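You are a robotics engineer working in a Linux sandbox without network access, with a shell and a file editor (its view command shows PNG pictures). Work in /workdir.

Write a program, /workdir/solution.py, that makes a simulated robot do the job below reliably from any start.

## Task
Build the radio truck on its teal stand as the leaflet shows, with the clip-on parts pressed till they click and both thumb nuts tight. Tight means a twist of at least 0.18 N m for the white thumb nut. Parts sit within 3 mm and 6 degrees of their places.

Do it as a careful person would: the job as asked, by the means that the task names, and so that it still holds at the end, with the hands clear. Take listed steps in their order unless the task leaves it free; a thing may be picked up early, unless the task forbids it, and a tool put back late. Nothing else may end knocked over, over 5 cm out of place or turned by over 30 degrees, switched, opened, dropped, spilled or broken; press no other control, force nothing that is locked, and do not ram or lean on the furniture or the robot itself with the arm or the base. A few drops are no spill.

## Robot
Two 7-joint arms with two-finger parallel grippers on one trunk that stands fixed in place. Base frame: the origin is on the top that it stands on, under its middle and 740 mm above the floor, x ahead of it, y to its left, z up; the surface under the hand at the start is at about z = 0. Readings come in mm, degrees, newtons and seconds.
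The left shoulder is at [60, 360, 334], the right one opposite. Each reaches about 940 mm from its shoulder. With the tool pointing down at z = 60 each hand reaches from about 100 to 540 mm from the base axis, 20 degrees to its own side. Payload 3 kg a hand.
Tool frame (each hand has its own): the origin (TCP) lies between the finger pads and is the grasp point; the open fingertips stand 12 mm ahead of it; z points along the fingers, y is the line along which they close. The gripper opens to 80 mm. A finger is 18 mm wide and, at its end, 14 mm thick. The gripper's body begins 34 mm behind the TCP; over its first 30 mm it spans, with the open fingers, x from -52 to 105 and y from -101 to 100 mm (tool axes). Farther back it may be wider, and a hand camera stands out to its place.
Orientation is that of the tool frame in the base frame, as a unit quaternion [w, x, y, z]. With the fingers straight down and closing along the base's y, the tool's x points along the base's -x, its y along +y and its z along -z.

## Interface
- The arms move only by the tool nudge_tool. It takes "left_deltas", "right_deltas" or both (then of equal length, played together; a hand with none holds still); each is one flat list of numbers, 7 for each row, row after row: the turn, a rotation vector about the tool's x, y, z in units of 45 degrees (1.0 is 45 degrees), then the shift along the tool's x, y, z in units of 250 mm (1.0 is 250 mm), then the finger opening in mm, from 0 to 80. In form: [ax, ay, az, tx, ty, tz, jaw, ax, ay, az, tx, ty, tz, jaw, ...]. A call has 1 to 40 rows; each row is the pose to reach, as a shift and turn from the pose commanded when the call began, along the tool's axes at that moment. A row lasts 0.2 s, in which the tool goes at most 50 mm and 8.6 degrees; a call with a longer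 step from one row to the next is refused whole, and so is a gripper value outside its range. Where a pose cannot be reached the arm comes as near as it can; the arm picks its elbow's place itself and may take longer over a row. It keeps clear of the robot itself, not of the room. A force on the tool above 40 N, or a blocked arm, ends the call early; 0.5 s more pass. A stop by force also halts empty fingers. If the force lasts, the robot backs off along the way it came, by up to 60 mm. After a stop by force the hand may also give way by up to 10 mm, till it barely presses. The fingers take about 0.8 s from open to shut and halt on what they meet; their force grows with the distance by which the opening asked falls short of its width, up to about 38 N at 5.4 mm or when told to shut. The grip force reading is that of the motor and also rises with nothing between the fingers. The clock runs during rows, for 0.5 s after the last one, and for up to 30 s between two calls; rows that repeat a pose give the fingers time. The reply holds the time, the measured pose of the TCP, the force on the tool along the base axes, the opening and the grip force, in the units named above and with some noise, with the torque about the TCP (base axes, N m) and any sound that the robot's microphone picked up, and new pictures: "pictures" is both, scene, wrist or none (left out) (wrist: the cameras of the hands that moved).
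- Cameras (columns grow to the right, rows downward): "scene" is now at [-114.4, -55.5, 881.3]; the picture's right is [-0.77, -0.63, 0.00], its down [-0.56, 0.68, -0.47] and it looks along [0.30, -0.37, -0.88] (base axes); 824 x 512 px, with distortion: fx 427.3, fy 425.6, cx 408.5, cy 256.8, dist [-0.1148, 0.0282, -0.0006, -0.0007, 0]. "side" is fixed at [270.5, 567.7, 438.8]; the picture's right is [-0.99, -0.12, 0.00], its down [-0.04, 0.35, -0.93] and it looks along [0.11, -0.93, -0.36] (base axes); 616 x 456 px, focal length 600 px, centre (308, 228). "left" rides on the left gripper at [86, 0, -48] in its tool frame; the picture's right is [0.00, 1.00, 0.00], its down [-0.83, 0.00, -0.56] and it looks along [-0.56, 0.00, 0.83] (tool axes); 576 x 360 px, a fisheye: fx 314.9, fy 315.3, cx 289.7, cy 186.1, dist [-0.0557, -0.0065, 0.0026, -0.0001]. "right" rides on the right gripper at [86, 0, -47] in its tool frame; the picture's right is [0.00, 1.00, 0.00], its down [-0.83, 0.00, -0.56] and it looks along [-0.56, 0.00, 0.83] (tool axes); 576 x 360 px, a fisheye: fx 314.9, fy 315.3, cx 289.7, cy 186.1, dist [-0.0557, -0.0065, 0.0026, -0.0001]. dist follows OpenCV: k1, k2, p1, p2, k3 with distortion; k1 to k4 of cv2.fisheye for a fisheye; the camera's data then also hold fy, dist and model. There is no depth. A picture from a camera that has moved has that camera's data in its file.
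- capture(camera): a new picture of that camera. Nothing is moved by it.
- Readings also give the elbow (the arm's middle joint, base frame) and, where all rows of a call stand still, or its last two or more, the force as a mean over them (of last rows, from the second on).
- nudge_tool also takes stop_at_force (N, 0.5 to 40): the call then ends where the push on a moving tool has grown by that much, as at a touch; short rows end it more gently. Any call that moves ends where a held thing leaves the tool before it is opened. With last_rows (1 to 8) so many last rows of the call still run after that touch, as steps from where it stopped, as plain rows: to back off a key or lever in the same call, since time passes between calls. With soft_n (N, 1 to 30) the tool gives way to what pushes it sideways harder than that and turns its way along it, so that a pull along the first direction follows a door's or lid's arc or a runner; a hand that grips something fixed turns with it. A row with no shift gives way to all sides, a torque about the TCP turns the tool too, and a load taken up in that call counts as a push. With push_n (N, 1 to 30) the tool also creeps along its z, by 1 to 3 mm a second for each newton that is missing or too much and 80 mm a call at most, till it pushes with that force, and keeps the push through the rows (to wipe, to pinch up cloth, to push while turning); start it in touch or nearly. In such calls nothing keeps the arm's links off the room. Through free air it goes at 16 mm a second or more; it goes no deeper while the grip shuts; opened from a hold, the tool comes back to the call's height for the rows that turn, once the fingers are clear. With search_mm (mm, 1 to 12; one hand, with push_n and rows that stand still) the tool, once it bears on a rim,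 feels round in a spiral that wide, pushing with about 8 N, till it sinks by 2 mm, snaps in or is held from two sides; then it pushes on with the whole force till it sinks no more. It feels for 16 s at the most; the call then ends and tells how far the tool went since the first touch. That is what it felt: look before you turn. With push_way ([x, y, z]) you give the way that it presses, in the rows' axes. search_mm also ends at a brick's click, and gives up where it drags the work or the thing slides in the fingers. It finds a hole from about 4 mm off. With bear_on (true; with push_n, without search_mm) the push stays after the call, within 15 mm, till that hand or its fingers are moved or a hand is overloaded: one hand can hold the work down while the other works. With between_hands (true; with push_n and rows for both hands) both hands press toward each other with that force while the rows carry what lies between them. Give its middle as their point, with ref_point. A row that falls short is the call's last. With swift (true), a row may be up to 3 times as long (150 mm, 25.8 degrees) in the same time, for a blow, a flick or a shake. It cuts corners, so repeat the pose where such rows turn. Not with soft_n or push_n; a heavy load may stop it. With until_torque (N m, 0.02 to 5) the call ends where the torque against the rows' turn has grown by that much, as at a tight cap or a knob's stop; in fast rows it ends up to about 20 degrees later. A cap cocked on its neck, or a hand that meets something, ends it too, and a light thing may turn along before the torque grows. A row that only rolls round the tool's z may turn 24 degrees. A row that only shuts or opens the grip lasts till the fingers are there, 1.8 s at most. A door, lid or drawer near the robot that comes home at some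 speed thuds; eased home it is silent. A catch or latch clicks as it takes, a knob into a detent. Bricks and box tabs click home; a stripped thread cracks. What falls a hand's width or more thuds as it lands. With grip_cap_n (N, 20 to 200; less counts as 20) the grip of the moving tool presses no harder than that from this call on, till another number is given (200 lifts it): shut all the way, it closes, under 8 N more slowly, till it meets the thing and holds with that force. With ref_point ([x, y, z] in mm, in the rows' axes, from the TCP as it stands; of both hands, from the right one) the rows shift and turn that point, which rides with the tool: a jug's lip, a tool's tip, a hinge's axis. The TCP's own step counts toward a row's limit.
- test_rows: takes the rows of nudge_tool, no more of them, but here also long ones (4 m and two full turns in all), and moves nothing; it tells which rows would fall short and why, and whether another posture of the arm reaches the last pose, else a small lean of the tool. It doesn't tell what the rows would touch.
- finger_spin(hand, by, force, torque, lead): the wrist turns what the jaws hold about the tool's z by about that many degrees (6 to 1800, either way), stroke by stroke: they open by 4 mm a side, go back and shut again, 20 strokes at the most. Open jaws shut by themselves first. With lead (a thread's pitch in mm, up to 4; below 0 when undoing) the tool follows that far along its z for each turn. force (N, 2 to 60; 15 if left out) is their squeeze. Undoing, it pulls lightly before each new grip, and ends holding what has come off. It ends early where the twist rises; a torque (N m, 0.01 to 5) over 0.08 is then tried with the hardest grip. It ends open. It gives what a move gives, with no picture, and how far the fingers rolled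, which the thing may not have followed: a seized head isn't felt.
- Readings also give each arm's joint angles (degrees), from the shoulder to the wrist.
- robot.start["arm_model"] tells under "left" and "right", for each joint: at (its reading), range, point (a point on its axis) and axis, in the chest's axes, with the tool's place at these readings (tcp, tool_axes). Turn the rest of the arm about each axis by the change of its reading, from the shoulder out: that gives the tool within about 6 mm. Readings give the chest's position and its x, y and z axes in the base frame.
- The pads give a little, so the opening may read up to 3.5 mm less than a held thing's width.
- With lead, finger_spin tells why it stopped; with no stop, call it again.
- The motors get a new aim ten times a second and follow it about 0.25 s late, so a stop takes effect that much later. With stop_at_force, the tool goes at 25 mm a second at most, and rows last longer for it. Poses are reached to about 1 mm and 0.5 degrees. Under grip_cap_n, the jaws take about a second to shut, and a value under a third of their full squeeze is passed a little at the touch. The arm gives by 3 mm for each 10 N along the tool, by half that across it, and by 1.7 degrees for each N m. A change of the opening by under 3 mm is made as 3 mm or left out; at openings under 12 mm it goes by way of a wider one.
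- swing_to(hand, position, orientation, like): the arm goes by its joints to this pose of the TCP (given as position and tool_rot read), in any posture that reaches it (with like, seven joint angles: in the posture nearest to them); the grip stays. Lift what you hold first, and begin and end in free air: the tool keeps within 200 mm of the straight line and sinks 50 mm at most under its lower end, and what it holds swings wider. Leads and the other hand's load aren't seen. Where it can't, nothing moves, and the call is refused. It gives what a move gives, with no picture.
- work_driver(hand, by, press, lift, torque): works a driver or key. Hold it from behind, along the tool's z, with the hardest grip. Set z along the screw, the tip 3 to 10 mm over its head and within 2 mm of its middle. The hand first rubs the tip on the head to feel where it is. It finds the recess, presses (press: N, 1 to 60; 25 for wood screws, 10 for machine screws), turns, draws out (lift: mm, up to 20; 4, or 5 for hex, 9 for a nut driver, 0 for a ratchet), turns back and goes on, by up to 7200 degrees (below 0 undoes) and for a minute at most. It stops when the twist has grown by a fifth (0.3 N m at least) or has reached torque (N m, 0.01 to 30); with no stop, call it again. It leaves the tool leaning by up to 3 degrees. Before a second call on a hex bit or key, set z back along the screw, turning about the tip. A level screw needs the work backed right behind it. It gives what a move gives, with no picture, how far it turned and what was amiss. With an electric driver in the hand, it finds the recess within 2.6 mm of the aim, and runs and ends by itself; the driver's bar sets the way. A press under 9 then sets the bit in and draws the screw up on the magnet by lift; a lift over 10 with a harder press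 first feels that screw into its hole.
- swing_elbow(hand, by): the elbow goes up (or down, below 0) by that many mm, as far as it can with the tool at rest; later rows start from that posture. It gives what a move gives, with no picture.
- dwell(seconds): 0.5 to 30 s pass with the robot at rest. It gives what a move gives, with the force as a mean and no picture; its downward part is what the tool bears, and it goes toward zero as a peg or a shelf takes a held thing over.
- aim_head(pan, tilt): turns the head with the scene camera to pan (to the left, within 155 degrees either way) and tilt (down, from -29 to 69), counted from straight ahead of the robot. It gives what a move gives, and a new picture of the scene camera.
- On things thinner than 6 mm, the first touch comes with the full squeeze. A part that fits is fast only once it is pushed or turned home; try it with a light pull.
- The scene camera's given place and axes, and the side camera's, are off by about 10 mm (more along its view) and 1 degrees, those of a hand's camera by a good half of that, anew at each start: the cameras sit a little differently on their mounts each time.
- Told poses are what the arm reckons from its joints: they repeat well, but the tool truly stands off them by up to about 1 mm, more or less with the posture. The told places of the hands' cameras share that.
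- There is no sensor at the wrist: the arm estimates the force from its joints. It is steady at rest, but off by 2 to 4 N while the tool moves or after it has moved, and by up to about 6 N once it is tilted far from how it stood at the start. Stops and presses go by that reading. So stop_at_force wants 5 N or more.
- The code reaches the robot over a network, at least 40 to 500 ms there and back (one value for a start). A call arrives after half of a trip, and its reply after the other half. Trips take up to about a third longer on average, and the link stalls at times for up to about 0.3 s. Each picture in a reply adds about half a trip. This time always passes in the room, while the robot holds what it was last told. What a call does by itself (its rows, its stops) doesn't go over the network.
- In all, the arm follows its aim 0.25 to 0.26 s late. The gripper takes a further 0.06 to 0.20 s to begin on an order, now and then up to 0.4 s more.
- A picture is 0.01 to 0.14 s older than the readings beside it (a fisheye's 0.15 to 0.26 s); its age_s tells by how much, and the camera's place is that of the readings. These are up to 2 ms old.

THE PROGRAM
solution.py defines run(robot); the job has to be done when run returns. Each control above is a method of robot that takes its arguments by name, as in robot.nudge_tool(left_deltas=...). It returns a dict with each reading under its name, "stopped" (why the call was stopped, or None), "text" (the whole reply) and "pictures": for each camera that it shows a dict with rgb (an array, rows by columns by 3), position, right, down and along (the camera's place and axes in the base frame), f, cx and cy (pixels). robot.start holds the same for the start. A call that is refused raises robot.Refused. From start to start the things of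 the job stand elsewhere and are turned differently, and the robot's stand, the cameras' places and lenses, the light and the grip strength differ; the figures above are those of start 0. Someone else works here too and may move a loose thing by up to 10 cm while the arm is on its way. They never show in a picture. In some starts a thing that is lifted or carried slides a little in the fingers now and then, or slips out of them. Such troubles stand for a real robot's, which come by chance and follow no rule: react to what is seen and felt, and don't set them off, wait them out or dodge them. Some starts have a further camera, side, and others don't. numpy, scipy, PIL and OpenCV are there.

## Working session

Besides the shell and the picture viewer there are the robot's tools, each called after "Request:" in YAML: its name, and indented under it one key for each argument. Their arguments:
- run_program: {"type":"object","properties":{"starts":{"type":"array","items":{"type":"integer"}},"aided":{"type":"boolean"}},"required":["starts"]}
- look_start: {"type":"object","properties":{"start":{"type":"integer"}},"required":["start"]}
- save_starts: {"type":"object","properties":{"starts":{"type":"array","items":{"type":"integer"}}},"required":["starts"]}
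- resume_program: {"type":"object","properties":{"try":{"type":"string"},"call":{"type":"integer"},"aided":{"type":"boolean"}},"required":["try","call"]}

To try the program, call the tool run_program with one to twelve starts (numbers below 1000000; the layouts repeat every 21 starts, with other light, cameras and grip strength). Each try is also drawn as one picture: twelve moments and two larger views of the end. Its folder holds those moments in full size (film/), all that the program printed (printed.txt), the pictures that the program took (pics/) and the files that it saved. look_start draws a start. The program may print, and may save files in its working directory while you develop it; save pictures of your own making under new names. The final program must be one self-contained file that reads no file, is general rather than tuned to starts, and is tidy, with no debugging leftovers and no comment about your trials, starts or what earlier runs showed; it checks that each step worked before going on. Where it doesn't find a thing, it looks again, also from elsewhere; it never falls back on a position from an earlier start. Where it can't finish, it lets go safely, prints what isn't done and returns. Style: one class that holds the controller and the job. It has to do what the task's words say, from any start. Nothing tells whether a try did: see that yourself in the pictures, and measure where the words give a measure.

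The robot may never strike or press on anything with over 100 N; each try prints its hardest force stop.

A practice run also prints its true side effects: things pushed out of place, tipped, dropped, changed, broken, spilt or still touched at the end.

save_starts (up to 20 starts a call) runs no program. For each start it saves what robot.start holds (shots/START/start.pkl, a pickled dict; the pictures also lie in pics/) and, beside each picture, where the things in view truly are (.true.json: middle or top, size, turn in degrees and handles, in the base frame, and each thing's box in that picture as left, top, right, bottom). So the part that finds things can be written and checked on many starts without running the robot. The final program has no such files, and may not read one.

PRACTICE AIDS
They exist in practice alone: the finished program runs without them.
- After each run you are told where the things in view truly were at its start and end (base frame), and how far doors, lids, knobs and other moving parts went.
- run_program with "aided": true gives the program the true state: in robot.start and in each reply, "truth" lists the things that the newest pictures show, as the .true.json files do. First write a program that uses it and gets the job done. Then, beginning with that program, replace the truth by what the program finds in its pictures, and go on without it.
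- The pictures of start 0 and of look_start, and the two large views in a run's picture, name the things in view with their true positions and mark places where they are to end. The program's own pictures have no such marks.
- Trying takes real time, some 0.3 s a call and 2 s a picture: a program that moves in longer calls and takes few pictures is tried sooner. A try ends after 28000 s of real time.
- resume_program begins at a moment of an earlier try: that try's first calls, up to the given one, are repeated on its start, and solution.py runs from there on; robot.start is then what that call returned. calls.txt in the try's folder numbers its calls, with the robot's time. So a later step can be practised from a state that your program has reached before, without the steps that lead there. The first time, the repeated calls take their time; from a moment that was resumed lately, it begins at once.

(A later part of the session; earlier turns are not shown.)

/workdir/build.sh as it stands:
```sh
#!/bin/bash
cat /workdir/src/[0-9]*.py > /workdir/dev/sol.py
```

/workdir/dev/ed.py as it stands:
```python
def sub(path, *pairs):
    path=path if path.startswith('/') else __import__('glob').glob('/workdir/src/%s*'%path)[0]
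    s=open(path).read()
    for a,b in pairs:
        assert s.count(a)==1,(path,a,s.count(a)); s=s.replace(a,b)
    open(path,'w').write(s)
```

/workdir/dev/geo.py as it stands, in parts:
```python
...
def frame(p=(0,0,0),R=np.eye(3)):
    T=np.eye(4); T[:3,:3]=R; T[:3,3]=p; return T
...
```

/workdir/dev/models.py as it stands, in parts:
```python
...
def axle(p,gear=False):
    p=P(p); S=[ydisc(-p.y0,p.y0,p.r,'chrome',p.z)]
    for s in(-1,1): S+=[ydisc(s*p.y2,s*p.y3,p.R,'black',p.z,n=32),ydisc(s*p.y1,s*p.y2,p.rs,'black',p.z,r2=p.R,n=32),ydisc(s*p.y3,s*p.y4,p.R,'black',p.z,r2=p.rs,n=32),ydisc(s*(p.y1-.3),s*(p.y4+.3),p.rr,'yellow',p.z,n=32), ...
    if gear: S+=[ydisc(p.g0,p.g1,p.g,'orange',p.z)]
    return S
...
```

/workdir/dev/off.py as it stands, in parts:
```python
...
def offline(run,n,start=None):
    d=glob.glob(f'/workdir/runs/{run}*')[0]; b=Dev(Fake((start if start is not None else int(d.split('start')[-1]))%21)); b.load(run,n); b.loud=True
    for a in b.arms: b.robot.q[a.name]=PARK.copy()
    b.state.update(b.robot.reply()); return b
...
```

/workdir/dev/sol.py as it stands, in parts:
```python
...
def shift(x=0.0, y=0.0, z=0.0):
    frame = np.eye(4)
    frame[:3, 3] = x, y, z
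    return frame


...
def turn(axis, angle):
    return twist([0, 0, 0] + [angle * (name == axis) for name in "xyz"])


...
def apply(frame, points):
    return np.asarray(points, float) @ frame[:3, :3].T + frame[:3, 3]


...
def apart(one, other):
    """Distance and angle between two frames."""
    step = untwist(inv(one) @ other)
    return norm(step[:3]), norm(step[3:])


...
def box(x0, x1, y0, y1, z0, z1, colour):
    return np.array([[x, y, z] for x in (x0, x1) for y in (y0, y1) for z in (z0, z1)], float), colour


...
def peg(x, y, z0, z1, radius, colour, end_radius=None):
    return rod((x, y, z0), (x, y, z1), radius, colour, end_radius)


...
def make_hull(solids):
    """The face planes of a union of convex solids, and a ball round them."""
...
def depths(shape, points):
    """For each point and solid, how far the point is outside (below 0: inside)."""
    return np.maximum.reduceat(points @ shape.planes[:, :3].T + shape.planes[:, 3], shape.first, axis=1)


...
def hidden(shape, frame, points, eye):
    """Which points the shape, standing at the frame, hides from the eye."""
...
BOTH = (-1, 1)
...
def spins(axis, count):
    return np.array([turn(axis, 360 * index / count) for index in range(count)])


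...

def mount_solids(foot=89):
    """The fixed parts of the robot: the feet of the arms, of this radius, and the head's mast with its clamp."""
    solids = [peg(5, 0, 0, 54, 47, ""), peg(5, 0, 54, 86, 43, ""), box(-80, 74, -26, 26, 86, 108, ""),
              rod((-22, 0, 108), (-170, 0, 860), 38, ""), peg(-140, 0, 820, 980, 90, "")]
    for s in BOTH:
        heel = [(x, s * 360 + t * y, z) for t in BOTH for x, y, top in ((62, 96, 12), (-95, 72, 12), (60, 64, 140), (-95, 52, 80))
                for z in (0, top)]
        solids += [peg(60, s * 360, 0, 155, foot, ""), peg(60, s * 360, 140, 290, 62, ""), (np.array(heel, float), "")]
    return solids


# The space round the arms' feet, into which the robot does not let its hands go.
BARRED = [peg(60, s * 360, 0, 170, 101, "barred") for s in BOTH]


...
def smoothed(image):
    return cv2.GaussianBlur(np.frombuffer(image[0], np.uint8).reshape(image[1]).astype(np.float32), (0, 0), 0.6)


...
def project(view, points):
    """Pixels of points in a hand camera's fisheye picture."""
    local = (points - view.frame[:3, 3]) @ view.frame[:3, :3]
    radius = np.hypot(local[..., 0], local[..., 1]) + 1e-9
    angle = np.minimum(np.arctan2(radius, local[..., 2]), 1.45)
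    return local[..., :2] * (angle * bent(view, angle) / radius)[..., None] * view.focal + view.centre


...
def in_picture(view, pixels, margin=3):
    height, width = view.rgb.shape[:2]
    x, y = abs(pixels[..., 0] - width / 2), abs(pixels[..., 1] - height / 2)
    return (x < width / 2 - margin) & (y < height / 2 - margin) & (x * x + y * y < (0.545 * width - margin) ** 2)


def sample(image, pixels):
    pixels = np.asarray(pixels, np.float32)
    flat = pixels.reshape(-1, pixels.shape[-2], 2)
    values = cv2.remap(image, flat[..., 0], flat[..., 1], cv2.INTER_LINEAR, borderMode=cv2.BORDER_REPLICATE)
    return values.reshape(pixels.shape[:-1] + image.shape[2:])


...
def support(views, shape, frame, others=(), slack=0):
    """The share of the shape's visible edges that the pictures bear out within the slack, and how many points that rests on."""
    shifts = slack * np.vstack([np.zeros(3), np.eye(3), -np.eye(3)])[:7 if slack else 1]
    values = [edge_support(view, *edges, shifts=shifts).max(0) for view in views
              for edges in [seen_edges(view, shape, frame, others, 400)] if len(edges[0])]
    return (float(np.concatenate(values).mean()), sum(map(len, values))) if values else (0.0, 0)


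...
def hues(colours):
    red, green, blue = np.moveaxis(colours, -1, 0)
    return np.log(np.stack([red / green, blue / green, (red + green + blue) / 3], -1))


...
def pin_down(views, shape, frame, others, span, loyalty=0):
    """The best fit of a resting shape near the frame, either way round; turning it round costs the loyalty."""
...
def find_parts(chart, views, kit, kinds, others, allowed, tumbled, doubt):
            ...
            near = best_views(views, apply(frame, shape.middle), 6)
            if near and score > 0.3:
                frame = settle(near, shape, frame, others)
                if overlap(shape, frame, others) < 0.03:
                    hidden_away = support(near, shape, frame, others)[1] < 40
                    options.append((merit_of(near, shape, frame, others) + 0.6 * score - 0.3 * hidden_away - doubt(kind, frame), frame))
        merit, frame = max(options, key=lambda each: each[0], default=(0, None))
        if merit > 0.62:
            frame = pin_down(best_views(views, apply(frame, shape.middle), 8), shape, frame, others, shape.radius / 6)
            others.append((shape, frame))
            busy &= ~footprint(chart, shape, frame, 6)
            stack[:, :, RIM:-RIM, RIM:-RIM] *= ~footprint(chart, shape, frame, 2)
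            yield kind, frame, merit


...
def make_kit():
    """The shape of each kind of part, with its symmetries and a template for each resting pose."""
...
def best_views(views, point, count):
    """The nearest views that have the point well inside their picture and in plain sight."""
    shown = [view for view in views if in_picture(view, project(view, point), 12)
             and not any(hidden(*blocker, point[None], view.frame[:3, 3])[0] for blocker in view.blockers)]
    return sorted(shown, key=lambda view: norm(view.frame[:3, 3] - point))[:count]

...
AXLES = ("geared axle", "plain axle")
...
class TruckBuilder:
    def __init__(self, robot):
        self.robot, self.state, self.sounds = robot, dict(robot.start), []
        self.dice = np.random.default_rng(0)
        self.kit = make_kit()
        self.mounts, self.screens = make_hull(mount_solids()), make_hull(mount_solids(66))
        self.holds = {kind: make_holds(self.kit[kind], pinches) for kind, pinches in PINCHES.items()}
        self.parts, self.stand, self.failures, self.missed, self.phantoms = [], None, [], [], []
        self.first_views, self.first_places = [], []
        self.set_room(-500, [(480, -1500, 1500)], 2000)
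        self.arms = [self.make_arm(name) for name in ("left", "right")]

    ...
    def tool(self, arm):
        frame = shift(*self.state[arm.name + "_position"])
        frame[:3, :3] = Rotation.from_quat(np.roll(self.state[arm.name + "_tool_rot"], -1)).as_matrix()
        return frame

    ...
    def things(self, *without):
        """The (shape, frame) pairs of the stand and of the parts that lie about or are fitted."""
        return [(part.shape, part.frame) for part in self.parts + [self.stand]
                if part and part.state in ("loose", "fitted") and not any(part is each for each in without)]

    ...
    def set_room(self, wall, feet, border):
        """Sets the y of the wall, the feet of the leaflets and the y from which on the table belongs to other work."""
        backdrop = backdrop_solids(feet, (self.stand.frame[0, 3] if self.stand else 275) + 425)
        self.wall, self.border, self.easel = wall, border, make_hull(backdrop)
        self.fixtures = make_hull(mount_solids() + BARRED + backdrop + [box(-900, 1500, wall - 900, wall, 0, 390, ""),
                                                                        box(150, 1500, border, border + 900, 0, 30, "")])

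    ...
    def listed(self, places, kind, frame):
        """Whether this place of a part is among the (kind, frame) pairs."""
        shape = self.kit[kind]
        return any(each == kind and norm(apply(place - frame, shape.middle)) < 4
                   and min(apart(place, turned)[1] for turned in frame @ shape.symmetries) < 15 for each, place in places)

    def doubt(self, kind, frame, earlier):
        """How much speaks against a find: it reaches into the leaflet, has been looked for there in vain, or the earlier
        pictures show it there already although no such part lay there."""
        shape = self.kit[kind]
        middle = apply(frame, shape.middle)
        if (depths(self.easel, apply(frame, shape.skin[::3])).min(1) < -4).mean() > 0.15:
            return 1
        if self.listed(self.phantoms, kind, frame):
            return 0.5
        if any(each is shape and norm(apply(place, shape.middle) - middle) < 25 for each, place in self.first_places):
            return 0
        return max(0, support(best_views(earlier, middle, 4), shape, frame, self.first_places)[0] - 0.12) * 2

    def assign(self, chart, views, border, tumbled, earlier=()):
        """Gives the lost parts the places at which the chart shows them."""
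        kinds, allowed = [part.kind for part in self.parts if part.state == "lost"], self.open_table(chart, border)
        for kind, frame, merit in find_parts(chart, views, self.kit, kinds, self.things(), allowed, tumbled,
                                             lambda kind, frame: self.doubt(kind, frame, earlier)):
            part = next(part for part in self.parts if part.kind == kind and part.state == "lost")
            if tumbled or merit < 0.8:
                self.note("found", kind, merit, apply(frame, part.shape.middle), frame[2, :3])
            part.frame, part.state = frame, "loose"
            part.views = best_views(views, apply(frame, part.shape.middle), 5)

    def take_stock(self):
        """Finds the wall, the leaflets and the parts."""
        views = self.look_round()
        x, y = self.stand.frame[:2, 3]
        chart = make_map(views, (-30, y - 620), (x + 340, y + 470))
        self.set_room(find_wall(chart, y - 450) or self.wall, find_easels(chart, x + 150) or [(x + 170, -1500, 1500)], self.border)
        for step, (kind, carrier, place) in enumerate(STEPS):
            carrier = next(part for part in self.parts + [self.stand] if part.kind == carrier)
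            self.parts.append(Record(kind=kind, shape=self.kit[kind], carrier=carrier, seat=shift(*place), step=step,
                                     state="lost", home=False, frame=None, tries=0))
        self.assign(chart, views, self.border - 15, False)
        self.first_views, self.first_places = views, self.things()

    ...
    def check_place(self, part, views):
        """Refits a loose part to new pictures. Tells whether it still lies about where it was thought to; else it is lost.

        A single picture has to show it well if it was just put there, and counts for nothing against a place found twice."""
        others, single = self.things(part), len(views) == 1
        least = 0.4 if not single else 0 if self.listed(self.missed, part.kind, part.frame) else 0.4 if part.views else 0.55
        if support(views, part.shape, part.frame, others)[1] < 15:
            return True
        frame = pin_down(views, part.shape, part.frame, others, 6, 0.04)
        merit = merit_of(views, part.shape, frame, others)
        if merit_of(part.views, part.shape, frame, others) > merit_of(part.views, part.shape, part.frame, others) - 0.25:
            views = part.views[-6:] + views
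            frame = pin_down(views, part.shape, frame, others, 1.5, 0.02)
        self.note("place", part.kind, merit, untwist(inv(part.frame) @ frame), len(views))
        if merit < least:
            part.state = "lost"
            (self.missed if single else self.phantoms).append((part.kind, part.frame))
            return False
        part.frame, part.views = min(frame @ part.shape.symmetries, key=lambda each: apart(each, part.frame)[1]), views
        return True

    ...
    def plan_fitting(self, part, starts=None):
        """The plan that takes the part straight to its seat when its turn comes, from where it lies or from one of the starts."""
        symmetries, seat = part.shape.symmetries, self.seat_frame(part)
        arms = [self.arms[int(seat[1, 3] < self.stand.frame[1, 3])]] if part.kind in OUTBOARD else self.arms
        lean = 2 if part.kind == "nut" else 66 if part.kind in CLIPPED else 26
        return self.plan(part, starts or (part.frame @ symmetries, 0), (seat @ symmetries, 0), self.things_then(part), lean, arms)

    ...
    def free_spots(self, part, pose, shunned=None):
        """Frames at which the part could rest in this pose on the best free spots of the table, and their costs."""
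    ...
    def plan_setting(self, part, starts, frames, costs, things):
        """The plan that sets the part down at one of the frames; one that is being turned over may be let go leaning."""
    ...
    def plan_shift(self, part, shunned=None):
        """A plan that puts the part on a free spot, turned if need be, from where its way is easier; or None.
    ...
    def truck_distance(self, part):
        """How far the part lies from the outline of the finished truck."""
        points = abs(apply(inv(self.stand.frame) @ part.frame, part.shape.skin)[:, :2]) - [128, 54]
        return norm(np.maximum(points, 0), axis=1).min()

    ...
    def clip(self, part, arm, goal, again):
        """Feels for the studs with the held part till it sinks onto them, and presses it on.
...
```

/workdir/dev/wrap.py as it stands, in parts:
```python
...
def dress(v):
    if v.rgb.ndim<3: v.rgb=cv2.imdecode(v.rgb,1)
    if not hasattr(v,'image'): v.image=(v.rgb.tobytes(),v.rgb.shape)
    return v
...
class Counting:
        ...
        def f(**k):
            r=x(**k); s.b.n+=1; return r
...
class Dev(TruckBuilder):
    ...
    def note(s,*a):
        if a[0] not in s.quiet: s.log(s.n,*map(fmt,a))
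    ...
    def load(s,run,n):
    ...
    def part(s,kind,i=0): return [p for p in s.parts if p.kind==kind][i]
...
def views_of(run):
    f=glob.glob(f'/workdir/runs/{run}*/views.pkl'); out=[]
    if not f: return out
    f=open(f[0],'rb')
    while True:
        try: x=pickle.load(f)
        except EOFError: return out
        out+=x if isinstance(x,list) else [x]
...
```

```bash
cd /workdir/dev; grep -v "^$" ../src/30_vision.py | sed -n 1,175p | cut -c1-150
```

```text
# ---------------------------------------------------------------- pictures
def grey_of(rgb):
    """The colour that the grey table has in a picture."""
    pixels = rgb[::4, ::4].reshape(-1, 3) + np.float32(1)
    shares = pixels / pixels.mean(1, keepdims=True)
    plain = np.ptp(shares, axis=1) <= max(0.45, np.percentile(np.ptp(shares, axis=1), 20))
    return np.median(shares[plain], 0) * np.median(pixels[plain])
def make_view(picture, correction):
    """A picture with its lens and its camera's frame, as told and as corrected."""
    told = shift(*picture["position"])
    u, _, v = np.linalg.svd(np.array([picture["right"], picture["down"], picture["along"]], float).T)
    told[:3, :3] = u @ v
    rgb = np.asarray(picture["rgb"], np.uint8)
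    return Record(rgb=rgb, image=(rgb.tobytes(), rgb.shape), grey=grey_of(rgb), told=told, frame=told @ correction,
                  blockers=[], focal=np.array([picture["f"], picture.get("fy", picture["f"])]),
                  centre=np.array([picture["cx"], picture["cy"]]), bend=np.array(picture["dist"], float))
@lru_cache(12)
def smoothed(image):
    return cv2.GaussianBlur(np.frombuffer(image[0], np.uint8).reshape(image[1]).astype(np.float32), (0, 0), 0.6)
def bent(view, angle):
    k, square = view.bend, angle * angle
    return 1 + square * (k[0] + square * (k[1] + square * (k[2] + square * k[3])))
def project(view, points):
    """Pixels of points in a hand camera's fisheye picture."""
    local = (points - view.frame[:3, 3]) @ view.frame[:3, :3]
    radius = np.hypot(local[..., 0], local[..., 1]) + 1e-9
    angle = np.minimum(np.arctan2(radius, local[..., 2]), 1.45)
    return local[..., :2] * (angle * bent(view, angle) / radius)[..., None] * view.focal + view.centre
def rays(view, pixels):
    flat = (np.asarray(pixels, float) - view.centre) / view.focal
    radius = norm(flat, axis=-1) + 1e-9
    angle = radius
    for _ in range(10):
        angle = radius / bent(view, angle)
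    local = np.concatenate([flat * (np.sin(angle) / radius)[..., None], np.cos(angle)[..., None]], -1)
    return local @ view.frame[:3, :3].T
def on_level(view, pixels, height):
    ways = rays(view, pixels)
    return view.frame[:3, 3] + ways * ((height - view.frame[2, 3]) / ways[..., 2:])
def in_picture(view, pixels, margin=3):
    height, width = view.rgb.shape[:2]
    x, y = abs(pixels[..., 0] - width / 2), abs(pixels[..., 1] - height / 2)
    return (x < width / 2 - margin) & (y < height / 2 - margin) & (x * x + y * y < (0.545 * width - margin) ** 2)
def sample(image, pixels):
    pixels = np.asarray(pixels, np.float32)
    flat = pixels.reshape(-1, pixels.shape[-2], 2)
    values = cv2.remap(image, flat[..., 0], flat[..., 1], cv2.INTER_LINEAR, borderMode=cv2.BORDER_REPLICATE)
    return values.reshape(pixels.shape[:-1] + image.shape[2:])
def seen_edges(view, shape, frame, others=(), most=700):
    """The shape's edges that this picture shows past the fingers and the other (shape, frame) pairs."""
    eye = view.frame[:3, 3]
    points, tangents = outline(shape, frame, eye, most)
    keep = np.flatnonzero(in_picture(view, project(view, points), 5))
    for other, place in list(view.blockers) + list(others):
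        keep = keep[~hidden(other, place, points[keep], eye)]
    return points[keep], tangents[keep]
def find_edges(view, points, tangents, reach):
    """For each edge point: pixels to the picture's nearest edge, how sure that is, and pixels per mm of motion."""
    pixels = project(view, points)
    along = unit(project(view, points + 0.1 * tangents) - pixels)
    across = along[:, ::-1] * [-1, 1]
    gain = np.stack([((project(view, points + 0.05 * way) - pixels) * across).sum(1) / 0.05 for way in np.eye(3)], 1)
    steps = np.arange(-reach - 1, reach + 1.01, 0.5)
    line = pixels[:, None] + across[:, None] * steps[:, None]
    profile = sum(sample(smoothed(view.image), line + k * along[:, None]) for k in (-1.2, 0, 1.2)) / 3
    slope = norm(profile[:, 2:] - profile[:, :-2], axis=2)
    middle = slope[:, 1:-1]
    merit = np.sqrt(middle) * (middle >= slope[:, :-2]) * (middle >= slope[:, 2:]) * np.exp(-(steps[2:-2] / reach) ** 2)
    best, rows = merit.argmax(1) + 1, np.arange(len(points))
    before, peak, after = slope[rows, best - 1], slope[rows, best], slope[rows, best + 1]
    offset = steps[best + 1] + 0.25 * (before - after) / np.minimum(before - 2 * peak + after, -1e-6)
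    found = (merit.max(1) > 0) & in_picture(view, pixels, reach + 2)
    return np.where(found, offset, 0), found * peak ** 2 / (peak ** 2 + 49), gain
def robust_step(slopes, offsets, weights, stiffness, pull, reach):
    """Least-squares step that discounts stray edges and is held back by a prior."""
    step = np.zeros(slopes.shape[1])
    for _ in range(6):
        weight = weights / (1 + ((offsets - slopes @ step) / max(0.5, reach / 4)) ** 2) ** 2
        step = np.linalg.solve(slopes.T @ (slopes * weight[:, None]) + stiffness,
                               slopes.T @ (weight * offsets) + stiffness @ pull)
    return step
def fit(views, members, frame, spread, axes=np.eye(3), others=(), reaches=(5, 3, 2, 2, 1.5)):
    """Moves a rigid group of (shape, offset) members till its edges lie on the pictures' edges.
    spread says how far the frame may be off, in shifts along and turns about the given axes."""
    basis = np.kron(np.eye(2), axes)
    stiffness = 3 * basis @ np.diag(np.array(spread, float) ** -2) @ basis.T
    start, edges = frame, []
    for index, reach in enumerate(reaches):
        if index % 2 == 0:
            edges = []
            for view in views:
                for shape, offset in members:
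                    rest = [(s, frame @ o) for s, o in members if o is not offset] + list(others)
                    points, tangents = seen_edges(view, shape, frame @ offset, rest)
                    if len(points):
                        edges.append((view, apply(inv(frame), points), tangents @ frame[:3, :3]))
        if not edges:
            return frame
        rows = []
        for view, points, tangents in edges:
            points = apply(frame, points)
            zoom = np.clip(230 / norm(points.mean(0) - view.frame[:3, 3]), 1, max(1, reach / 2))
            offsets, weights, gain = find_edges(view, points, tangents @ frame[:3, :3].T, round(2 * reach * zoom) / 2)
            rows.append(np.c_[gain, np.radians(np.cross(points - frame[:3, 3], gain)), offsets, weights])
        rows = np.vstack(rows)
        pull = np.r_[start[:3, 3] - frame[:3, 3], untwist(start @ inv(frame))[3:]]
        frame = moved(frame, robust_step(rows[:, :6], rows[:, 6], rows[:, 7], stiffness, pull, reach))
    return frame
def edge_field(image, floor=1.5):
    """Per pixel, how surely a thin edge passes, as a vector at twice the angle of its normal."""
    dx, dy = cv2.Sobel(image, cv2.CV_32F, 1, 0, scale=1 / 8), cv2.Sobel(image, cv2.CV_32F, 0, 1, scale=1 / 8)
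    mix = np.full((1, 3), 1 / 3, np.float32)
    xx, yy, xy = (cv2.GaussianBlur(cv2.transform(a * b, mix), (0, 0), 0.7) for a, b in ((dx, dx), (dy, dy), (dx, dy)))
    vectors = cv2.merge([xx - yy, 2 * xy])
    energy = cv2.magnitude(xx - yy, 2 * xy) + 1e-6
    slope = np.sqrt(energy)
    ridge = np.maximum(slope - 0.8 * cv2.GaussianBlur(slope, (0, 0), 3), 0) ** 2
    noise = max(0.5, floor * float(np.median(slope[::3, ::3]))) ** 2
    return vectors * (ridge / (ridge + noise) / energy)[..., None]
@lru_cache(24)
def field_of(image, blur):
    return cv2.GaussianBlur(field_of(image, 0), (0, 0), blur) if blur else edge_field(smoothed(image))
def edge_support(view, points, tangents, blur=0.0, shifts=np.zeros((1, 3))):
    """For each shift and edge point, how well the picture bears that edge out (-1 to 1)."""
    along = unit(project(view, points + 0.1 * tangents) - project(view, points))
    wanted = np.c_[along[:, 1] ** 2 - along[:, 0] ** 2, -2 * along[:, 0] * along[:, 1]].astype(np.float32)
    pixels = project(view, points + shifts[:, None])
    return np.einsum("spk,pk->sp", sample(field_of(view.image, blur), pixels), wanted) * in_picture(view, pixels)
def support(views, shape, frame, others=(), slack=0):
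    """The share of the shape's visible edges that the pictures bear out within the slack, and how many points that rests on."""
    shifts = slack * np.vstack([np.zeros(3), np.eye(3), -np.eye(3)])[:7 if slack else 1]
    values = [edge_support(view, *edges, shifts=shifts).max(0) for view in views
              for edges in [seen_edges(view, shape, frame, others, 400)] if len(edges[0])]
    return (float(np.concatenate(values).mean()), sum(map(len, values))) if values else (0.0, 0)
def search(views, shape, frame, span, turns, others=(), step=1.5):
    """The best fitting frame among level shifts within the span and the given turns about the shape's middle."""
    line = np.arange(-span, span + 0.01, step)
    shifts = np.array([[x, y, 0] for x in line for y in line])
    middle = shift(*apply(frame, shape.middle))
    best = -np.inf, frame
    for angles in turns:
        place = middle @ twist(np.r_[0, 0, 0, angles]) @ inv(middle) @ frame
        total = np.zeros(len(shifts))
        for view in views:
            points, tangents = seen_edges(view, shape, place, others, 220)
            if len(points):
                blur = round(0.9 * step * view.focal[0] / norm(middle[:3, 3] - view.frame[:3, 3])) / 2
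                total += edge_support(view, points, tangents, blur, shifts).sum(1) / (len(points) + 20)
        if total.max() > best[0]:
            best = total.max(), shift(*shifts[total.argmax()]) @ place
    return best[1]
def imprint(view, shape, frame, others):
    """The edges that the picture shows on a held shape past the others, as points and directions in the tool's frame."""
    field, eye = field_of(view.image, 0), view.frame[:3, 3]
    pixels = np.argwhere(norm(field, axis=2) > 0.7)[::2, ::-1]
    pixels = pixels[in_picture(view, pixels, 4)]
    enter, leave = cast(shape, apply(inv(frame), eye), rays(view, pixels) @ frame[:3, :3])
    depth = np.where(enter < leave + 4, enter, np.inf).min(1)
    pixels, depth = pixels[np.isfinite(depth)], depth[np.isfinite(depth), None]
    angles = np.arctan2(*field[pixels[:, 1], pixels[:, 0]].T[::-1]) / 2
    points, further = (eye + depth * rays(view, pixels + step * np.c_[-np.sin(angles), np.cos(angles)]) for step in (0, 1))
    keep = np.flatnonzero(~np.any([hidden(*blocker, points, eye) for blocker in view.blockers + others], 0))
    keep = keep[::len(keep) // 300 + 1]
    return apply(inv(view.tool), points[keep]), unit(further - points)[keep] @ view.tool[:3, :3]
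def best_slide(view, marks, leeway, middle, angles, step, count, blur):
    """Of the slides and turns between the pads round the middle one, the likeliest for these marks, and how well it fits.
    A thing slides down most readily; other ways count for nothing from the leeway on."""
    slides = middle[:3, 3] + step * np.mgrid[-count:count + 1, :1, -count:count + 1].reshape(3, -1).T
    moves = slides @ view.tool[:3, :3].T
    doubts = norm(moves[:, :2], axis=1) / leeway + np.maximum(moves[:, 2] / leeway, -moves[:, 2] / 50)
    found = []
    for angle in untwist(middle)[4] + angles:
        frame = view.tool @ turn("y", angle)
        scores = edge_support(view, apply(frame, marks[0]), marks[1] @ frame[:3, :3].T, blur, moves).mean(1)
        scores *= np.maximum(1 - doubts - abs(angle) / (4 * leeway), 0)
```

```bash
cd /workdir/dev; grep "place .*axle\|place battery" ../runs/064_start0/log.txt | cut -c1-100;  S=200 C=6 ../py multi.py 064_start0:110,112,134,136:geared_axle:110:x 064_start0:110,112:plain_axle:110:x 064_start10:326,356,358,373,375,392:battery:60:x
```

```text
111 place plain axle 0.81 [-0.7 0.1 -0.4 0.2 0.0 -0.9] 6
113 place plain axle 0.64 [0.1 -0.0 0.1 0.2 0.0 -0.0] 7
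135 place geared axle 0.68 [0.1 0.1 -0.1 -0.0 -0.0 -0.0] 6
137 place geared axle 1.02 [0.1 0.0 0.1 -0.1 -0.0 0.1] 7
224 place battery 0.87 [0.1 -0.2 -0.1 0.1 0.0 0.2] 6
226 place battery 0.71 [0.2 -0.1 -0.4 -0.0 -0.0 -0.7] 7
486 place battery 0.90 [1.6 1.2 0.0 0.0 0.1 -0.3] 1
488 place battery 0.80 [-0.7 -0.0 -0.2 -0.0 0.0 0.1] 2
538 place geared axle 0.72 [-0.3 3.5 -0.4 -0.4 0.0 0.0] 1
540 place geared axle 0.60 [0.1 0.1 -0.0 -0.1 0.0 -0.0] 2
569 place plain axle 0.80 [-1.0 1.2 -0.7 -0.2 0.0 -0.2] 1
571 place plain axle 0.76 [0.0 -0.2 -0.6 0.3 0.0 -0.1] 2
```

View /workdir/m1.png

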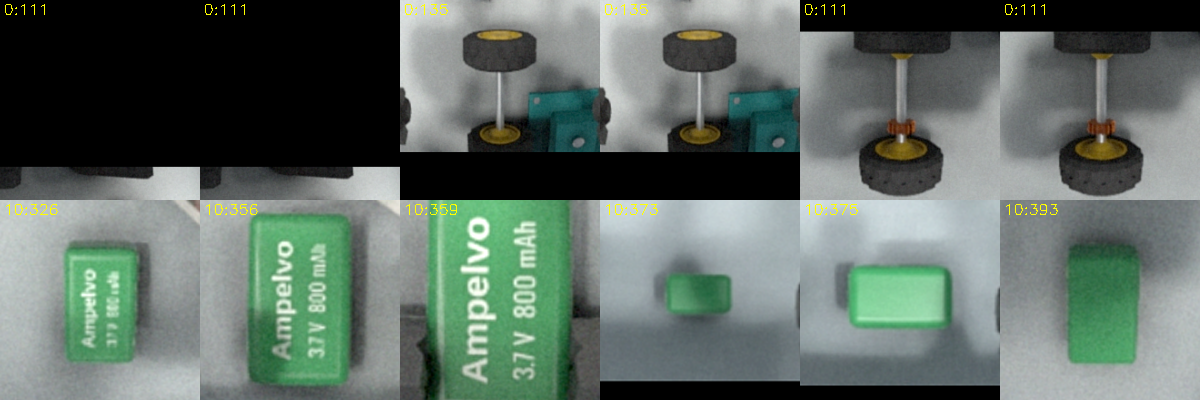

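```bash
cd /workdir/dev; grep -H "found" ../runs/*/log.txt | grep -v "0.0 1.0\]\|exhaust\|roll bar\|bull bar" | sed 's/..\/runs\///;s/\/log.txt//' | cut -c1-110 | head -30; ls ../runs/*/views.pkl | wc -l; du -sh ../runs; df -h /workdir | tail -1
```

```text
052_start0:193   refused swing_to right it found no way there; nothing moved
052_start0:200   refused swing_to right it found no way there; nothing moved
052_start0:222   refused swing_to right it found no way there; nothing moved
052_start0:223   refused swing_to right it found no way there; nothing moved
052_start0:239   refused swing_to right it found no way there; nothing moved
052_start0:442   refused swing_to right it found no way there; nothing moved
052_start0:444   refused swing_to right it found no way there; nothing moved
052_start0:446   refused swing_to right it found no way there; nothing moved
052_start0:486   refused swing_to right it found no way there; nothing moved
052_start1:690   refused swing_to left it found no way there; nothing moved
056_start0:1791 found beacon 1.13 [94.4 -271.4 7.8] [-0.0 0.0 -1.0]
056_start1:492 found bumper 0.67 [388.2 -67.3 12.4] [1.0 -0.0 0.0]
056_start2:193 found bumper 0.91 [400.0 -458.0 5.9] [-0.0 0.0 -1.0]
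056_start2:683 found bumper 1.04 [401.2 -415.3 6.2] [-0.0 -0.0 -1.0]
056_start2:1280 found bumper 0.67 [477.3 -382.4 12.4] [1.0 0.0 0.0]
056_start2:1310 found bumper 0.80 [460.3 -380.1 12.3] [-1.0 0.0 -0.0]
060_start4:237 found beacon 1.15 [424.0 -13.4 7.0] [1.0 0.0 0.0]
064_start10:352 found battery 1.22 [488.5 121.0 8.0] [0.0 -0.0 -1.0]
064_start3:225 found motor 0.73 [139.9 87.5 9.6] [-0.4 -0.0 -0.9]
67
5.4G	../runs
/dev/vda        252G  8.6G   73G  11% /
```

```bash
cd /workdir/dev; grep -h "place bumper\|place beacon" ../runs/056_start2/log.txt ../runs/060_start4/log.txt | cut -c1-70 | head -30 | paste - - ; grep -h "place beacon" ../runs/056_start0/log.txt | tail -4 | cut -c1-70; S=150 C=8 ../py multi.py 056_start2:190,196,198,680,688,690,1278,1308:bumper:50:x 056_start0:1788,1791,1797,1800:beacon:30:x 060_start4:234,237,240,243:beacon:30:x
```

```text
162 place bumper 0.81 [-0.3 -0.4 -0.1 -0.0 -0.1 -0.0] 6	164 place bumper 0.85 [-0.1 0.0 -0.2 -0.0 -0.0 -0.2] 7
391 place bumper 0.82 [-0.1 -0.2 0.0 -0.0 0.0 -0.1] 6	393 place bumper 0.82 [0.1 -0.1 0.4 0.0 0.1 0.0] 7
409 place bumper 0.63 [0.1 1.6 0.0 -0.0 0.0 -0.2] 1	411 place bumper 0.68 [0.0 -0.0 0.2 -0.0 0.1 -0.1] 2
425 place bumper 0.74 [-0.5 -2.0 0.1 0.0 0.0 0.4] 1	427 place bumper 0.64 [-0.1 -0.0 0.0 0.0 0.0 0.1] 2
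441 place bumper 0.70 [-0.5 -2.4 0.0 0.0 0.0 0.2] 1	443 place bumper 0.64 [0.2 0.0 0.1 -0.0 -0.0 -0.5] 2
457 place bumper 0.74 [0.4 0.9 0.0 0.1 0.0 2.0] 1	459 place bumper 0.62 [0.0 0.1 0.1 -0.0 -0.0 -0.5] 2
473 place bumper 0.72 [0.3 0.8 0.1 0.0 0.0 0.8] 1	475 place bumper 0.70 [-0.1 0.3 0.1 -0.0 0.0 -0.1] 2
496 place bumper 0.72 [-1.0 0.7 0.7 -0.2 0.1 -0.5] 4	498 place bumper 0.64 [-0.0 0.0 0.1 -0.1 0.1 0.0] 5
500 place bumper 0.64 [-0.0 0.1 -0.1 -0.1 0.1 -0.0] 6	514 place bumper 0.67 [-0.1 4.5 0.0 0.0 0.0 0.1] 1
516 place bumper 0.68 [0.2 0.1 0.1 -0.0 0.0 0.2] 2	518 place bumper 0.60 [0.1 0.0 0.1 0.0 -0.0 -0.1] 3
532 place bumper 0.75 [0.4 -0.9 0.1 0.0 0.0 0.3] 1	534 place bumper 0.64 [-0.0 -0.0 0.1 0.0 0.0 -0.4] 2
548 place bumper 0.68 [-0.9 4.3 0.1 -0.0 0.0 -0.3] 1	550 place bumper 0.58 [0.0 -0.0 0.0 0.0 0.0 0.0] 2
552 place bumper 0.63 [0.0 0.1 0.2 0.0 -0.0 -0.0] 3	573 place bumper 0.49 [0.8 -2.9 0.1 -0.0 0.0 -0.1] 4
575 place bumper 0.45 [-0.0 -0.1 0.1 -0.0 0.0 -0.0] 5	577 place bumper 0.37 [-0.0 -0.0 0.1 -0.0 0.0 -0.0] 6
607 place bumper 0.56 [-15.6 -0.1 -0.0 -0.1 0.1 177.7] 1	609 place bumper 0.57 [-16.1 -0.1 -0.1 0.1 -0.1 -179.1] 2
1897 place beacon 0.82 [-0.0 0.0 0.1 0.1 -0.0 0.5] 29
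1912 place beacon 0.84 [0.0 0.0 -0.0 0.1 -0.0 0.4] 34
1926 place beacon 0.83 [0.0 0.0 -0.0 0.1 -0.0 0.1] 37
1948 place beacon 0.82 [0.0 0.0 -0.0 0.1 -0.0 0.5] 41
```

View /workdir/m1.png

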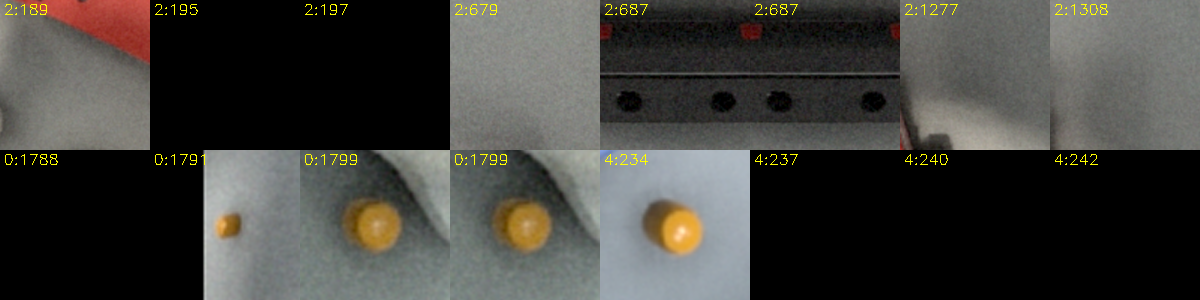

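```bash
cd /workdir/dev; cat > /tmp/e.py <<'E'
import sys; sys.path.insert(0,'/workdir/dev')
from ed import sub
sub('20_',('''def hand_solids(opening):''','''def socket_marks(*ys):
    ring = spins("z", 8)[:, :3, 0]
    return [(ring * 1.2 + [0, y, -0.2], ring * 5.4 + [0, y, -0.2], (0, 0, -0.5)) for y in ys]


def patch(xs, ys, z):
    return np.array([(x, y, z) for x in xs for y in ys], float)


# Parts that look much the same when turned over or round: that turn, and the marks that tell the two ways apart.
# A mark has points on it, points beside it, and how the former differ in red over green, blue over green and brightness.
TELLTALES = {
    "battery": (shift(z=16.6) @ turn("x", 180),
                [(patch(range(-14, 15, 2), range(-7, 8), 16.3), patch((-19.5, 19.5), range(-8, 9, 2), 16.3), (0.15, 0, 0))]),
    "receiver": (shift(z=16) @ turn("x", 180),
                 [(patch(range(-5, 6, 2), (-3, 3), 16.3), patch((-5, 0, 5), (-13, 13), 16.3), (0, 0, -0.3))]),
    "bumper": (shift(z=12) @ turn("x", 180), socket_marks(-12, 12)),
    "beacon": (shift(z=15.4) @ turn("x", 180), socket_marks(0)),
    "geared axle": (turn("z", 180), [(*(spins("y", 12)[:, :3, 0] * 8.7 + [0, y, 0] for y in (16.8, 0)), (0.4, 0, 0))]),
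}


def hand_solids(opening):'''))
sub('35_',('''def paint_support(views, shape, frame, others=()):''','''def in_sight(view, points, others):
    """The indices of the points that the picture shows past the fingers and the (shape, frame) pairs."""
    shown = np.flatnonzero(in_picture(view, project(view, points)))
    for blocker in [*view.blockers, *others]:
        shown = shown[~hidden(*blocker, points[shown], view.frame[:3, 3])]
    return shown


def hues_at(view, points):
    return hues((sample(smoothed(view.image), project(view, points)) + 2) / view.grey)


def mark_values(view, shape, frame, others):
    for *patches, difference in shape.marks:
        patches = [points[in_sight(view, points, [(shape, frame), *others])] for points in (apply(frame, each) for each in patches)]
        if min(map(len, patches)) > 3:
            on, beside = (hues_at(view, points).mean(0) for points in patches)
            yield (on - beside) @ difference / np.square(difference).sum()


def paint_support(views, shape, frame, others=()):'''),
('''        shown = np.flatnonzero(in_picture(view, project(view, spots)))
        for blocker in [(shape, frame), *view.blockers, *others]:
            shown = shown[~hidden(*blocker, spots[shown], view.frame[:3, 3])]
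        if len(shown):
            inside, outside = (hues((sample(smoothed(view.image), project(view, points)) + 2) / view.grey)
                               for points in (spots[shown], apply(frame, shape.middle) + ring @ view.frame[:3, :3].T))
''','''        shown = in_sight(view, spots, [(shape, frame), *others])
        if len(shown):
            inside, outside = hues_at(view, spots[shown]), hues_at(view, apply(frame, shape.middle) + ring @ view.frame[:3, :3].T)
'''),
('''        inside = depths(shape, shape.skin)
''','''        shape.look_alike, shape.marks = TELLTALES.get(kind, (np.eye(4), []))
        inside = depths(shape, shape.skin)
'''))
E
../py /tmp/e.py; ../build.sh; cat > t_mark.py <<'E'
from wrap import *
kit=make_kit(); R={}
for run in sys.argv[1:] if 0 else ['060_start4','060_start5','060_start7','060_start9','064_start0','064_start2','064_start3','064_start10','056_start0','056_start1','056_start2','056_start8']:
    vs=views_of(run)
    if not vs: continue
    later=next(v for v in vs if len(v.things)>10); d=pickle.load(open(sorted(glob.glob(f'/workdir/runs/{run}/state*.pkl'),key=lambda f:int(f.split('state')[-1][:-4]))[0],'rb'))
    for v in vs:
        th=v.things
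        if len(th)<10:
            if v.n>later.n: continue
            th=[(p['kind'],p['frame'],'loose') for p in d['parts'] if p['state']=='loose']; v.frame=v.told@d['arms'][v.hand=='right']['correction']
        elif not any(norm(v.tool[:2,3]-T[:2,3])<25 and st=='loose' and (k in TELLTALES or k=='plain axle') for k,T,st in th) and not any(norm(v.tool[:2,3]-T[:2,3])<70 and st=='loose' and 'axle' in k for k,T,st in th): continue
        v=dress(v)
        for k,T,st in th:
            kk='geared axle' if k=='plain axle' else k
            if kk in TELLTALES and st=='loose':
                s=kit[kk]; dist=norm(v.frame[:3,3]-T[:3,3]); el=(v.frame[2,3]-T[2,3])/dist
                if dist>420 or (v.n>later.n-1 and norm(v.tool[:2,3]-T[:2,3])>70): continue
                o=[(kit[a],F) for a,F,_ in th if F is not T and norm(F[:3,3]-T[:3,3])<200]
                for flip in (0,1):
                    for x in mark_values(v,s,T@s.look_alike if flip else T,o): R.setdefault((k,flip,int(dist>250),int(el>0.6)),[]).append((x,run[:3]+'_'+run[9:],v.n))
        v.rgb=v.image=None
pickle.dump(R,open('/tmp/marks.pkl','wb'))
for k in sorted(R):
    x=np.array([a[0] for a in R[k]]); print(k,len(x),np.percentile(x,(0,5,25,50,75,95,100)).round(2))
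E
timeout 550 ../py t_mark.py 2>&1 | cut -c1-200 | head -60
```

```text
('battery', 0, 0, 1) 61 [-1.25  0.05  0.94  1.5   1.93  2.3   2.5 ]
('battery', 0, 1, 0) 9 [-0.29 -0.11  0.29  0.91  1.68  1.88  1.96]
('battery', 0, 1, 1) 145 [-0.24  0.45  0.91  1.48  1.86  2.34  2.61]
('battery', 1, 0, 1) 2 [0.96 0.96 0.99 1.03 1.07 1.1  1.11]
('beacon', 0, 0, 1) 2 [-0.48 -0.47 -0.45 -0.41 -0.38 -0.35 -0.35]
('beacon', 1, 0, 0) 4 [-0.08 -0.03  0.16  0.27  0.31  0.32  0.32]
('beacon', 1, 0, 1) 99 [-0.69 -0.61 -0.37 -0.08  0.    0.25  0.38]
('beacon', 1, 1, 0) 23 [-0.58 -0.46 -0.3  -0.15 -0.04  0.02  0.05]
('beacon', 1, 1, 1) 279 [-0.88 -0.57 -0.38 -0.2  -0.03  0.08  0.29]
('bumper', 0, 0, 0) 2 [3.25 3.26 3.31 3.37 3.42 3.47 3.48]
('bumper', 0, 0, 1) 186 [-0.33  0.82  2.46  2.76  2.98  3.2   3.51]
('bumper', 1, 0, 0) 4 [1.21 1.22 1.28 2.47 3.72 3.93 3.99]
('bumper', 1, 0, 1) 166 [-0.17 -0.08 -0.03  0.    0.07  2.21  3.11]
('bumper', 1, 1, 0) 30 [-0.09 -0.08 -0.04  0.    0.02  0.06  0.07]
('bumper', 1, 1, 1) 250 [-0.18 -0.09 -0.03 -0.01  0.03  0.1   0.18]
('geared axle', 0, 0, 0) 1 [0.36 0.36 0.36 0.36 0.36 0.36 0.36]
('geared axle', 0, 0, 1) 34 [-0.05 -0.04  0.92  1.54  1.62  1.83  2.09]
('geared axle', 0, 1, 0) 17 [-0.    0.03  0.78  1.11  1.35  1.67  1.78]
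('geared axle', 0, 1, 1) 95 [-0.17  0.    1.17  1.31  1.41  1.64  1.9 ]
('geared axle', 1, 0, 0) 1 [0.22 0.22 0.22 0.22 0.22 0.22 0.22]
('geared axle', 1, 0, 1) 36 [-0.06 -0.03 -0.01  0.01  0.03  0.36  0.62]
('geared axle', 1, 1, 0) 24 [-0.03 -0.01  0.01  0.02  0.33  0.57  0.59]
('geared axle', 1, 1, 1) 95 [-0.15 -0.05 -0.    0.01  0.04  0.51  0.59]
('plain axle', 0, 0, 1) 70 [-0.39 -0.11 -0.01  0.02  0.2   0.7   2.02]
('plain axle', 0, 1, 0) 18 [-0.05 -0.04 -0.01  0.04  0.55  0.6   0.63]
('plain axle', 0, 1, 1) 120 [-0.28 -0.04 -0.    0.01  0.04  0.6   0.67]
('plain axle', 1, 0, 1) 66 [-0.27 -0.09 -0.01  0.    0.04  1.42  1.64]
('plain axle', 1, 1, 0) 14 [-0.01 -0.01 -0.    0.    0.02  0.61  1.66]
('plain axle', 1, 1, 1) 111 [-0.1  -0.04 -0.    0.01  0.04  1.18  1.6 ]
('receiver', 0, 0, 1) 57 [0.76 0.86 1.25 1.7  2.17 2.72 4.21]
('receiver', 0, 1, 0) 17 [0.52 0.56 0.86 0.94 1.02 1.43 1.49]
('receiver', 0, 1, 1) 153 [-0.1   0.54  0.9   1.09  1.32  1.62  2.03]
```

```bash
cd /workdir/dev; cat > /tmp/e.py <<'E'
import sys; sys.path.insert(0,'/workdir/dev')
from ed import sub
sub('20_',('(0, 0, -0.5)) for y in ys]','(0, 0, -0.4)) for y in ys]'),('(0.15, 0, 0))]','(0.07, 0, 0))]'),('(0, 0, -0.3))]','(0, 0, -0.13))]'),('(0.4, 0, 0))]','(0.32, 0, 0))]'),
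('and how the former differ in red over green, blue over green and brightness.','and their least difference in red over green, blue over green and brightness.'),
('''def mount_solids(foot=89):
    """The fixed parts of the robot: the feet of the arms, of this radius, and the head's mast with its clamp."""''','''def mount_solids():
    """The fixed parts of the robot: the feet of the arms, and the head's mast with its clamp."""'''),
('peg(60, s * 360, 0, 155, foot, "")','peg(60, s * 360, 0, 155, 68, "")'),
('''# The space round the arms' feet, into which the robot does not let its hands go.
BARRED = [peg(60, s * 360, 0, 170, 101, "barred") for s in BOTH]
''','''def barred_solids(radius):
    """The space round the arms' feet into which the robot does not let its hands go."""
    rings = [(0, -19), (28, -5), (60, 0), (125, 0), (175, -13), (215, -54)]
    return [(np.vstack([peg(60, s * 360, z, z + 1, radius + less, "")[0] for z, less in rings]), "barred") for s in BOTH]
'''))
sub('50_',('self.mounts, self.screens = make_hull(mount_solids()), make_hull(mount_solids(66))','self.mounts, self.screens = make_hull(mount_solids() + barred_solids(100)), make_hull(mount_solids())'),
('''        self.fixtures = make_hull(mount_solids() + BARRED + backdrop + [box(-900, 1500, wall - 900, wall, 0, 390, ""),
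                                                                        box(150, 1500, border, border + 900, 0, 30, "")])''',
'''        sides = [box(-900, 1500, wall - 900, wall, 0, 390, ""), box(150, 1500, border, border + 900, 0, 30, "")]
        self.fixtures = make_hull(mount_solids() + barred_solids(104) + backdrop + sides)'''))
sub('35_',('''def mark_values(view, shape, frame, others):
    for *patches, difference in shape.marks:
        patches = [points[in_sight(view, points, [(shape, frame), *others])] for points in (apply(frame, each) for each in patches)]
        if min(map(len, patches)) > 3:
            on, beside = (hues_at(view, points).mean(0) for points in patches)
            yield (on - beside) @ difference / np.square(difference).sum()
''','''def mark_support(views, shape, frame, others):
    """Whether the pictures show the shape's marks (up to 1), their places without them (down to -1), or neither (0)."""
    values = []
    for view in views:
        for *patches, difference in shape.marks:
            patches = [apply(frame, points) for points in patches]
            patches = [points[in_sight(view, points, [(shape, frame), *others])] for points in patches]
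            if min(map(len, patches)) > 3:
                on, beside = (hues_at(view, points).mean(0) for points in patches)
                values.append(np.clip((on - beside) @ difference / np.square(difference).sum() - 1, -1, 1))
    return sum(values) / (len(values) + 2)


def right_way(views, shape, frame, others, up=(0, 0, 1)):
    """Of the frame and its look-alike, the one that the marks speak for; in doubt, the one that has this side up."""
    return max((frame, frame @ shape.look_alike), key=lambda each: mark_support(views, shape, each, others) + 0.15 * each[2, :3] @ up)
'''),
('''            frame = pin_down(best_views(views, apply(frame, shape.middle), 8), shape, frame, others, shape.radius / 6)
''','''            near = best_views(views, apply(frame, shape.middle), 8)
            frame = right_way(near, shape, pin_down(near, shape, frame, others, shape.radius / 6), others)
'''))
sub('55_',('''        part.frame, part.views = min(frame @''','''        frame = right_way(views, part.shape, frame, others, part.frame[2, :3])
        part.frame, part.views = min(frame @'''),
('''        """How much speaks against a find: it reaches into the leaflet, has been looked for there in vain, or the earlier
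        pictures show it there already although no such part lay there."""''','''        """How much speaks against a find: it reaches into the leaflet, has been looked for there in vain, has another side up
        than before, or the earlier pictures show it there already although no such part lay there."""'''),
('''        if any(each is shape and norm(apply(place, shape.middle) - middle) < 25 for each, place in self.first_places):
            return 0
        return max(0, support(best_views(earlier, middle, 4), shape, frame, self.first_places)[0] - 0.12) * 2
''','''        ups = [part.frame[2, :3] for part in self.parts if part.kind == kind and part.state == "lost" and part.frame is not None]
        turned = 0.12 * all(((frame @ shape.symmetries)[:, 2, :3] @ up).max() < 0.9 for up in ups) - 0.04 if ups else 0
        if any(each is shape and norm(apply(place, shape.middle) - middle) < 25 for each, place in self.first_places):
            return turned
        return turned + max(0, support(best_views(earlier, middle, 4), shape, frame, self.first_places)[0] - 0.12) * 2
'''),
('''            part.views = best_views(views, apply(frame, part.shape.middle), 5)
''','''            part.views = best_views(views, apply(frame, part.shape.middle), 5)
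        self.sort_axles()

    def sort_axles(self):
        """Swaps the axles' places if the gear is seen on the one taken for the plain one."""
        geared, plain = axles = [part for part in self.parts if part.kind in AXLES]
        if geared.state == plain.state == "loose":
            frames = [right_way(axle.views, geared.shape, axle.frame, self.things(axle)) for axle in axles]
            gears = [mark_support(axle.views, geared.shape, frame, self.things(axle)) for axle, frame in zip(axles, frames)]
            self.note("gears", gears)
            if gears[1] > gears[0] + 0.2:
                plain.frame, geared.frame = frames
                plain.views, geared.views = geared.views, plain.views
'''))
sub('55_',('least = 0.4 if not single else 0 if self.listed(self.missed, part.kind, part.frame) else 0.4 if part.views else 0.55',
'''least = (0.5 if single and not part.views else 0.4) - 0.1 * bool(part.shape.gleam)'''),
('''        if merit < least:
''','''        if merit < least and not (single and self.listed(self.missed, part.kind, part.frame)):
'''))
E
../py /tmp/e.py; ../build.sh; cat > /tmp/a.py <<'E'
import sys; sys.path.insert(0,'/workdir/dev')
from off import *
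b=offline('064_start3',155); p=b.part('roll bar'); t=time.time()
print(p.frame.round(2),b.truck_distance(p)); print('fit',b.plan_fitting(p))
poses=[t.pose for t in p.shape.templates]; print([q[2,:3] for q in poses])
for i,q in enumerate(poses): print(i,len(b.free_spots(p,q)[0]))
pl=b.plan_shift(p); print('shift',pl and (pl.cost,pl.after,pl.rest[:3,3]),time.time()-t)
here=(p.frame@p.shape.symmetries,0)
for i in range(len(poses)):
    F,c=b.free_spots(p,poses[i]); pl=b.plan_setting(p,here,F,c,b.things(p)); af=b.plan_fitting(p,(F,c)); print(i,'set',pl and (pl.cost,pl.rest[:3,3]),'after',af and (af.cost,af.start[:3,3]))
E
../py /tmp/a.py 2>&1 | cut -c1-200 | head -40
```

```text
[[ -0.05  -0.87  -0.49 465.39]
 [ -0.1    0.49  -0.86 -23.69]
 [  0.99   0.    -0.12   8.57]
 [  0.     0.     0.     1.  ]] 39.901578702761896
fit None
[array([-0.,  0.,  1.]), array([ 0.99,  0.  , -0.11]), array([ 0.  ,  1.  , -0.04]), array([-0.,  0., -1.])]
0 132
1 118
2 126
3 129
shift None 10.64976954460144
0 set None after (np.float64(0.3930745673492534), array([445.  ,  -7.46,   0.1 ]))
1 set None after (np.float64(4.582327674292768), array([385.  , 336.43,   9.65]))
2 set None after None
3 set None after None
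```

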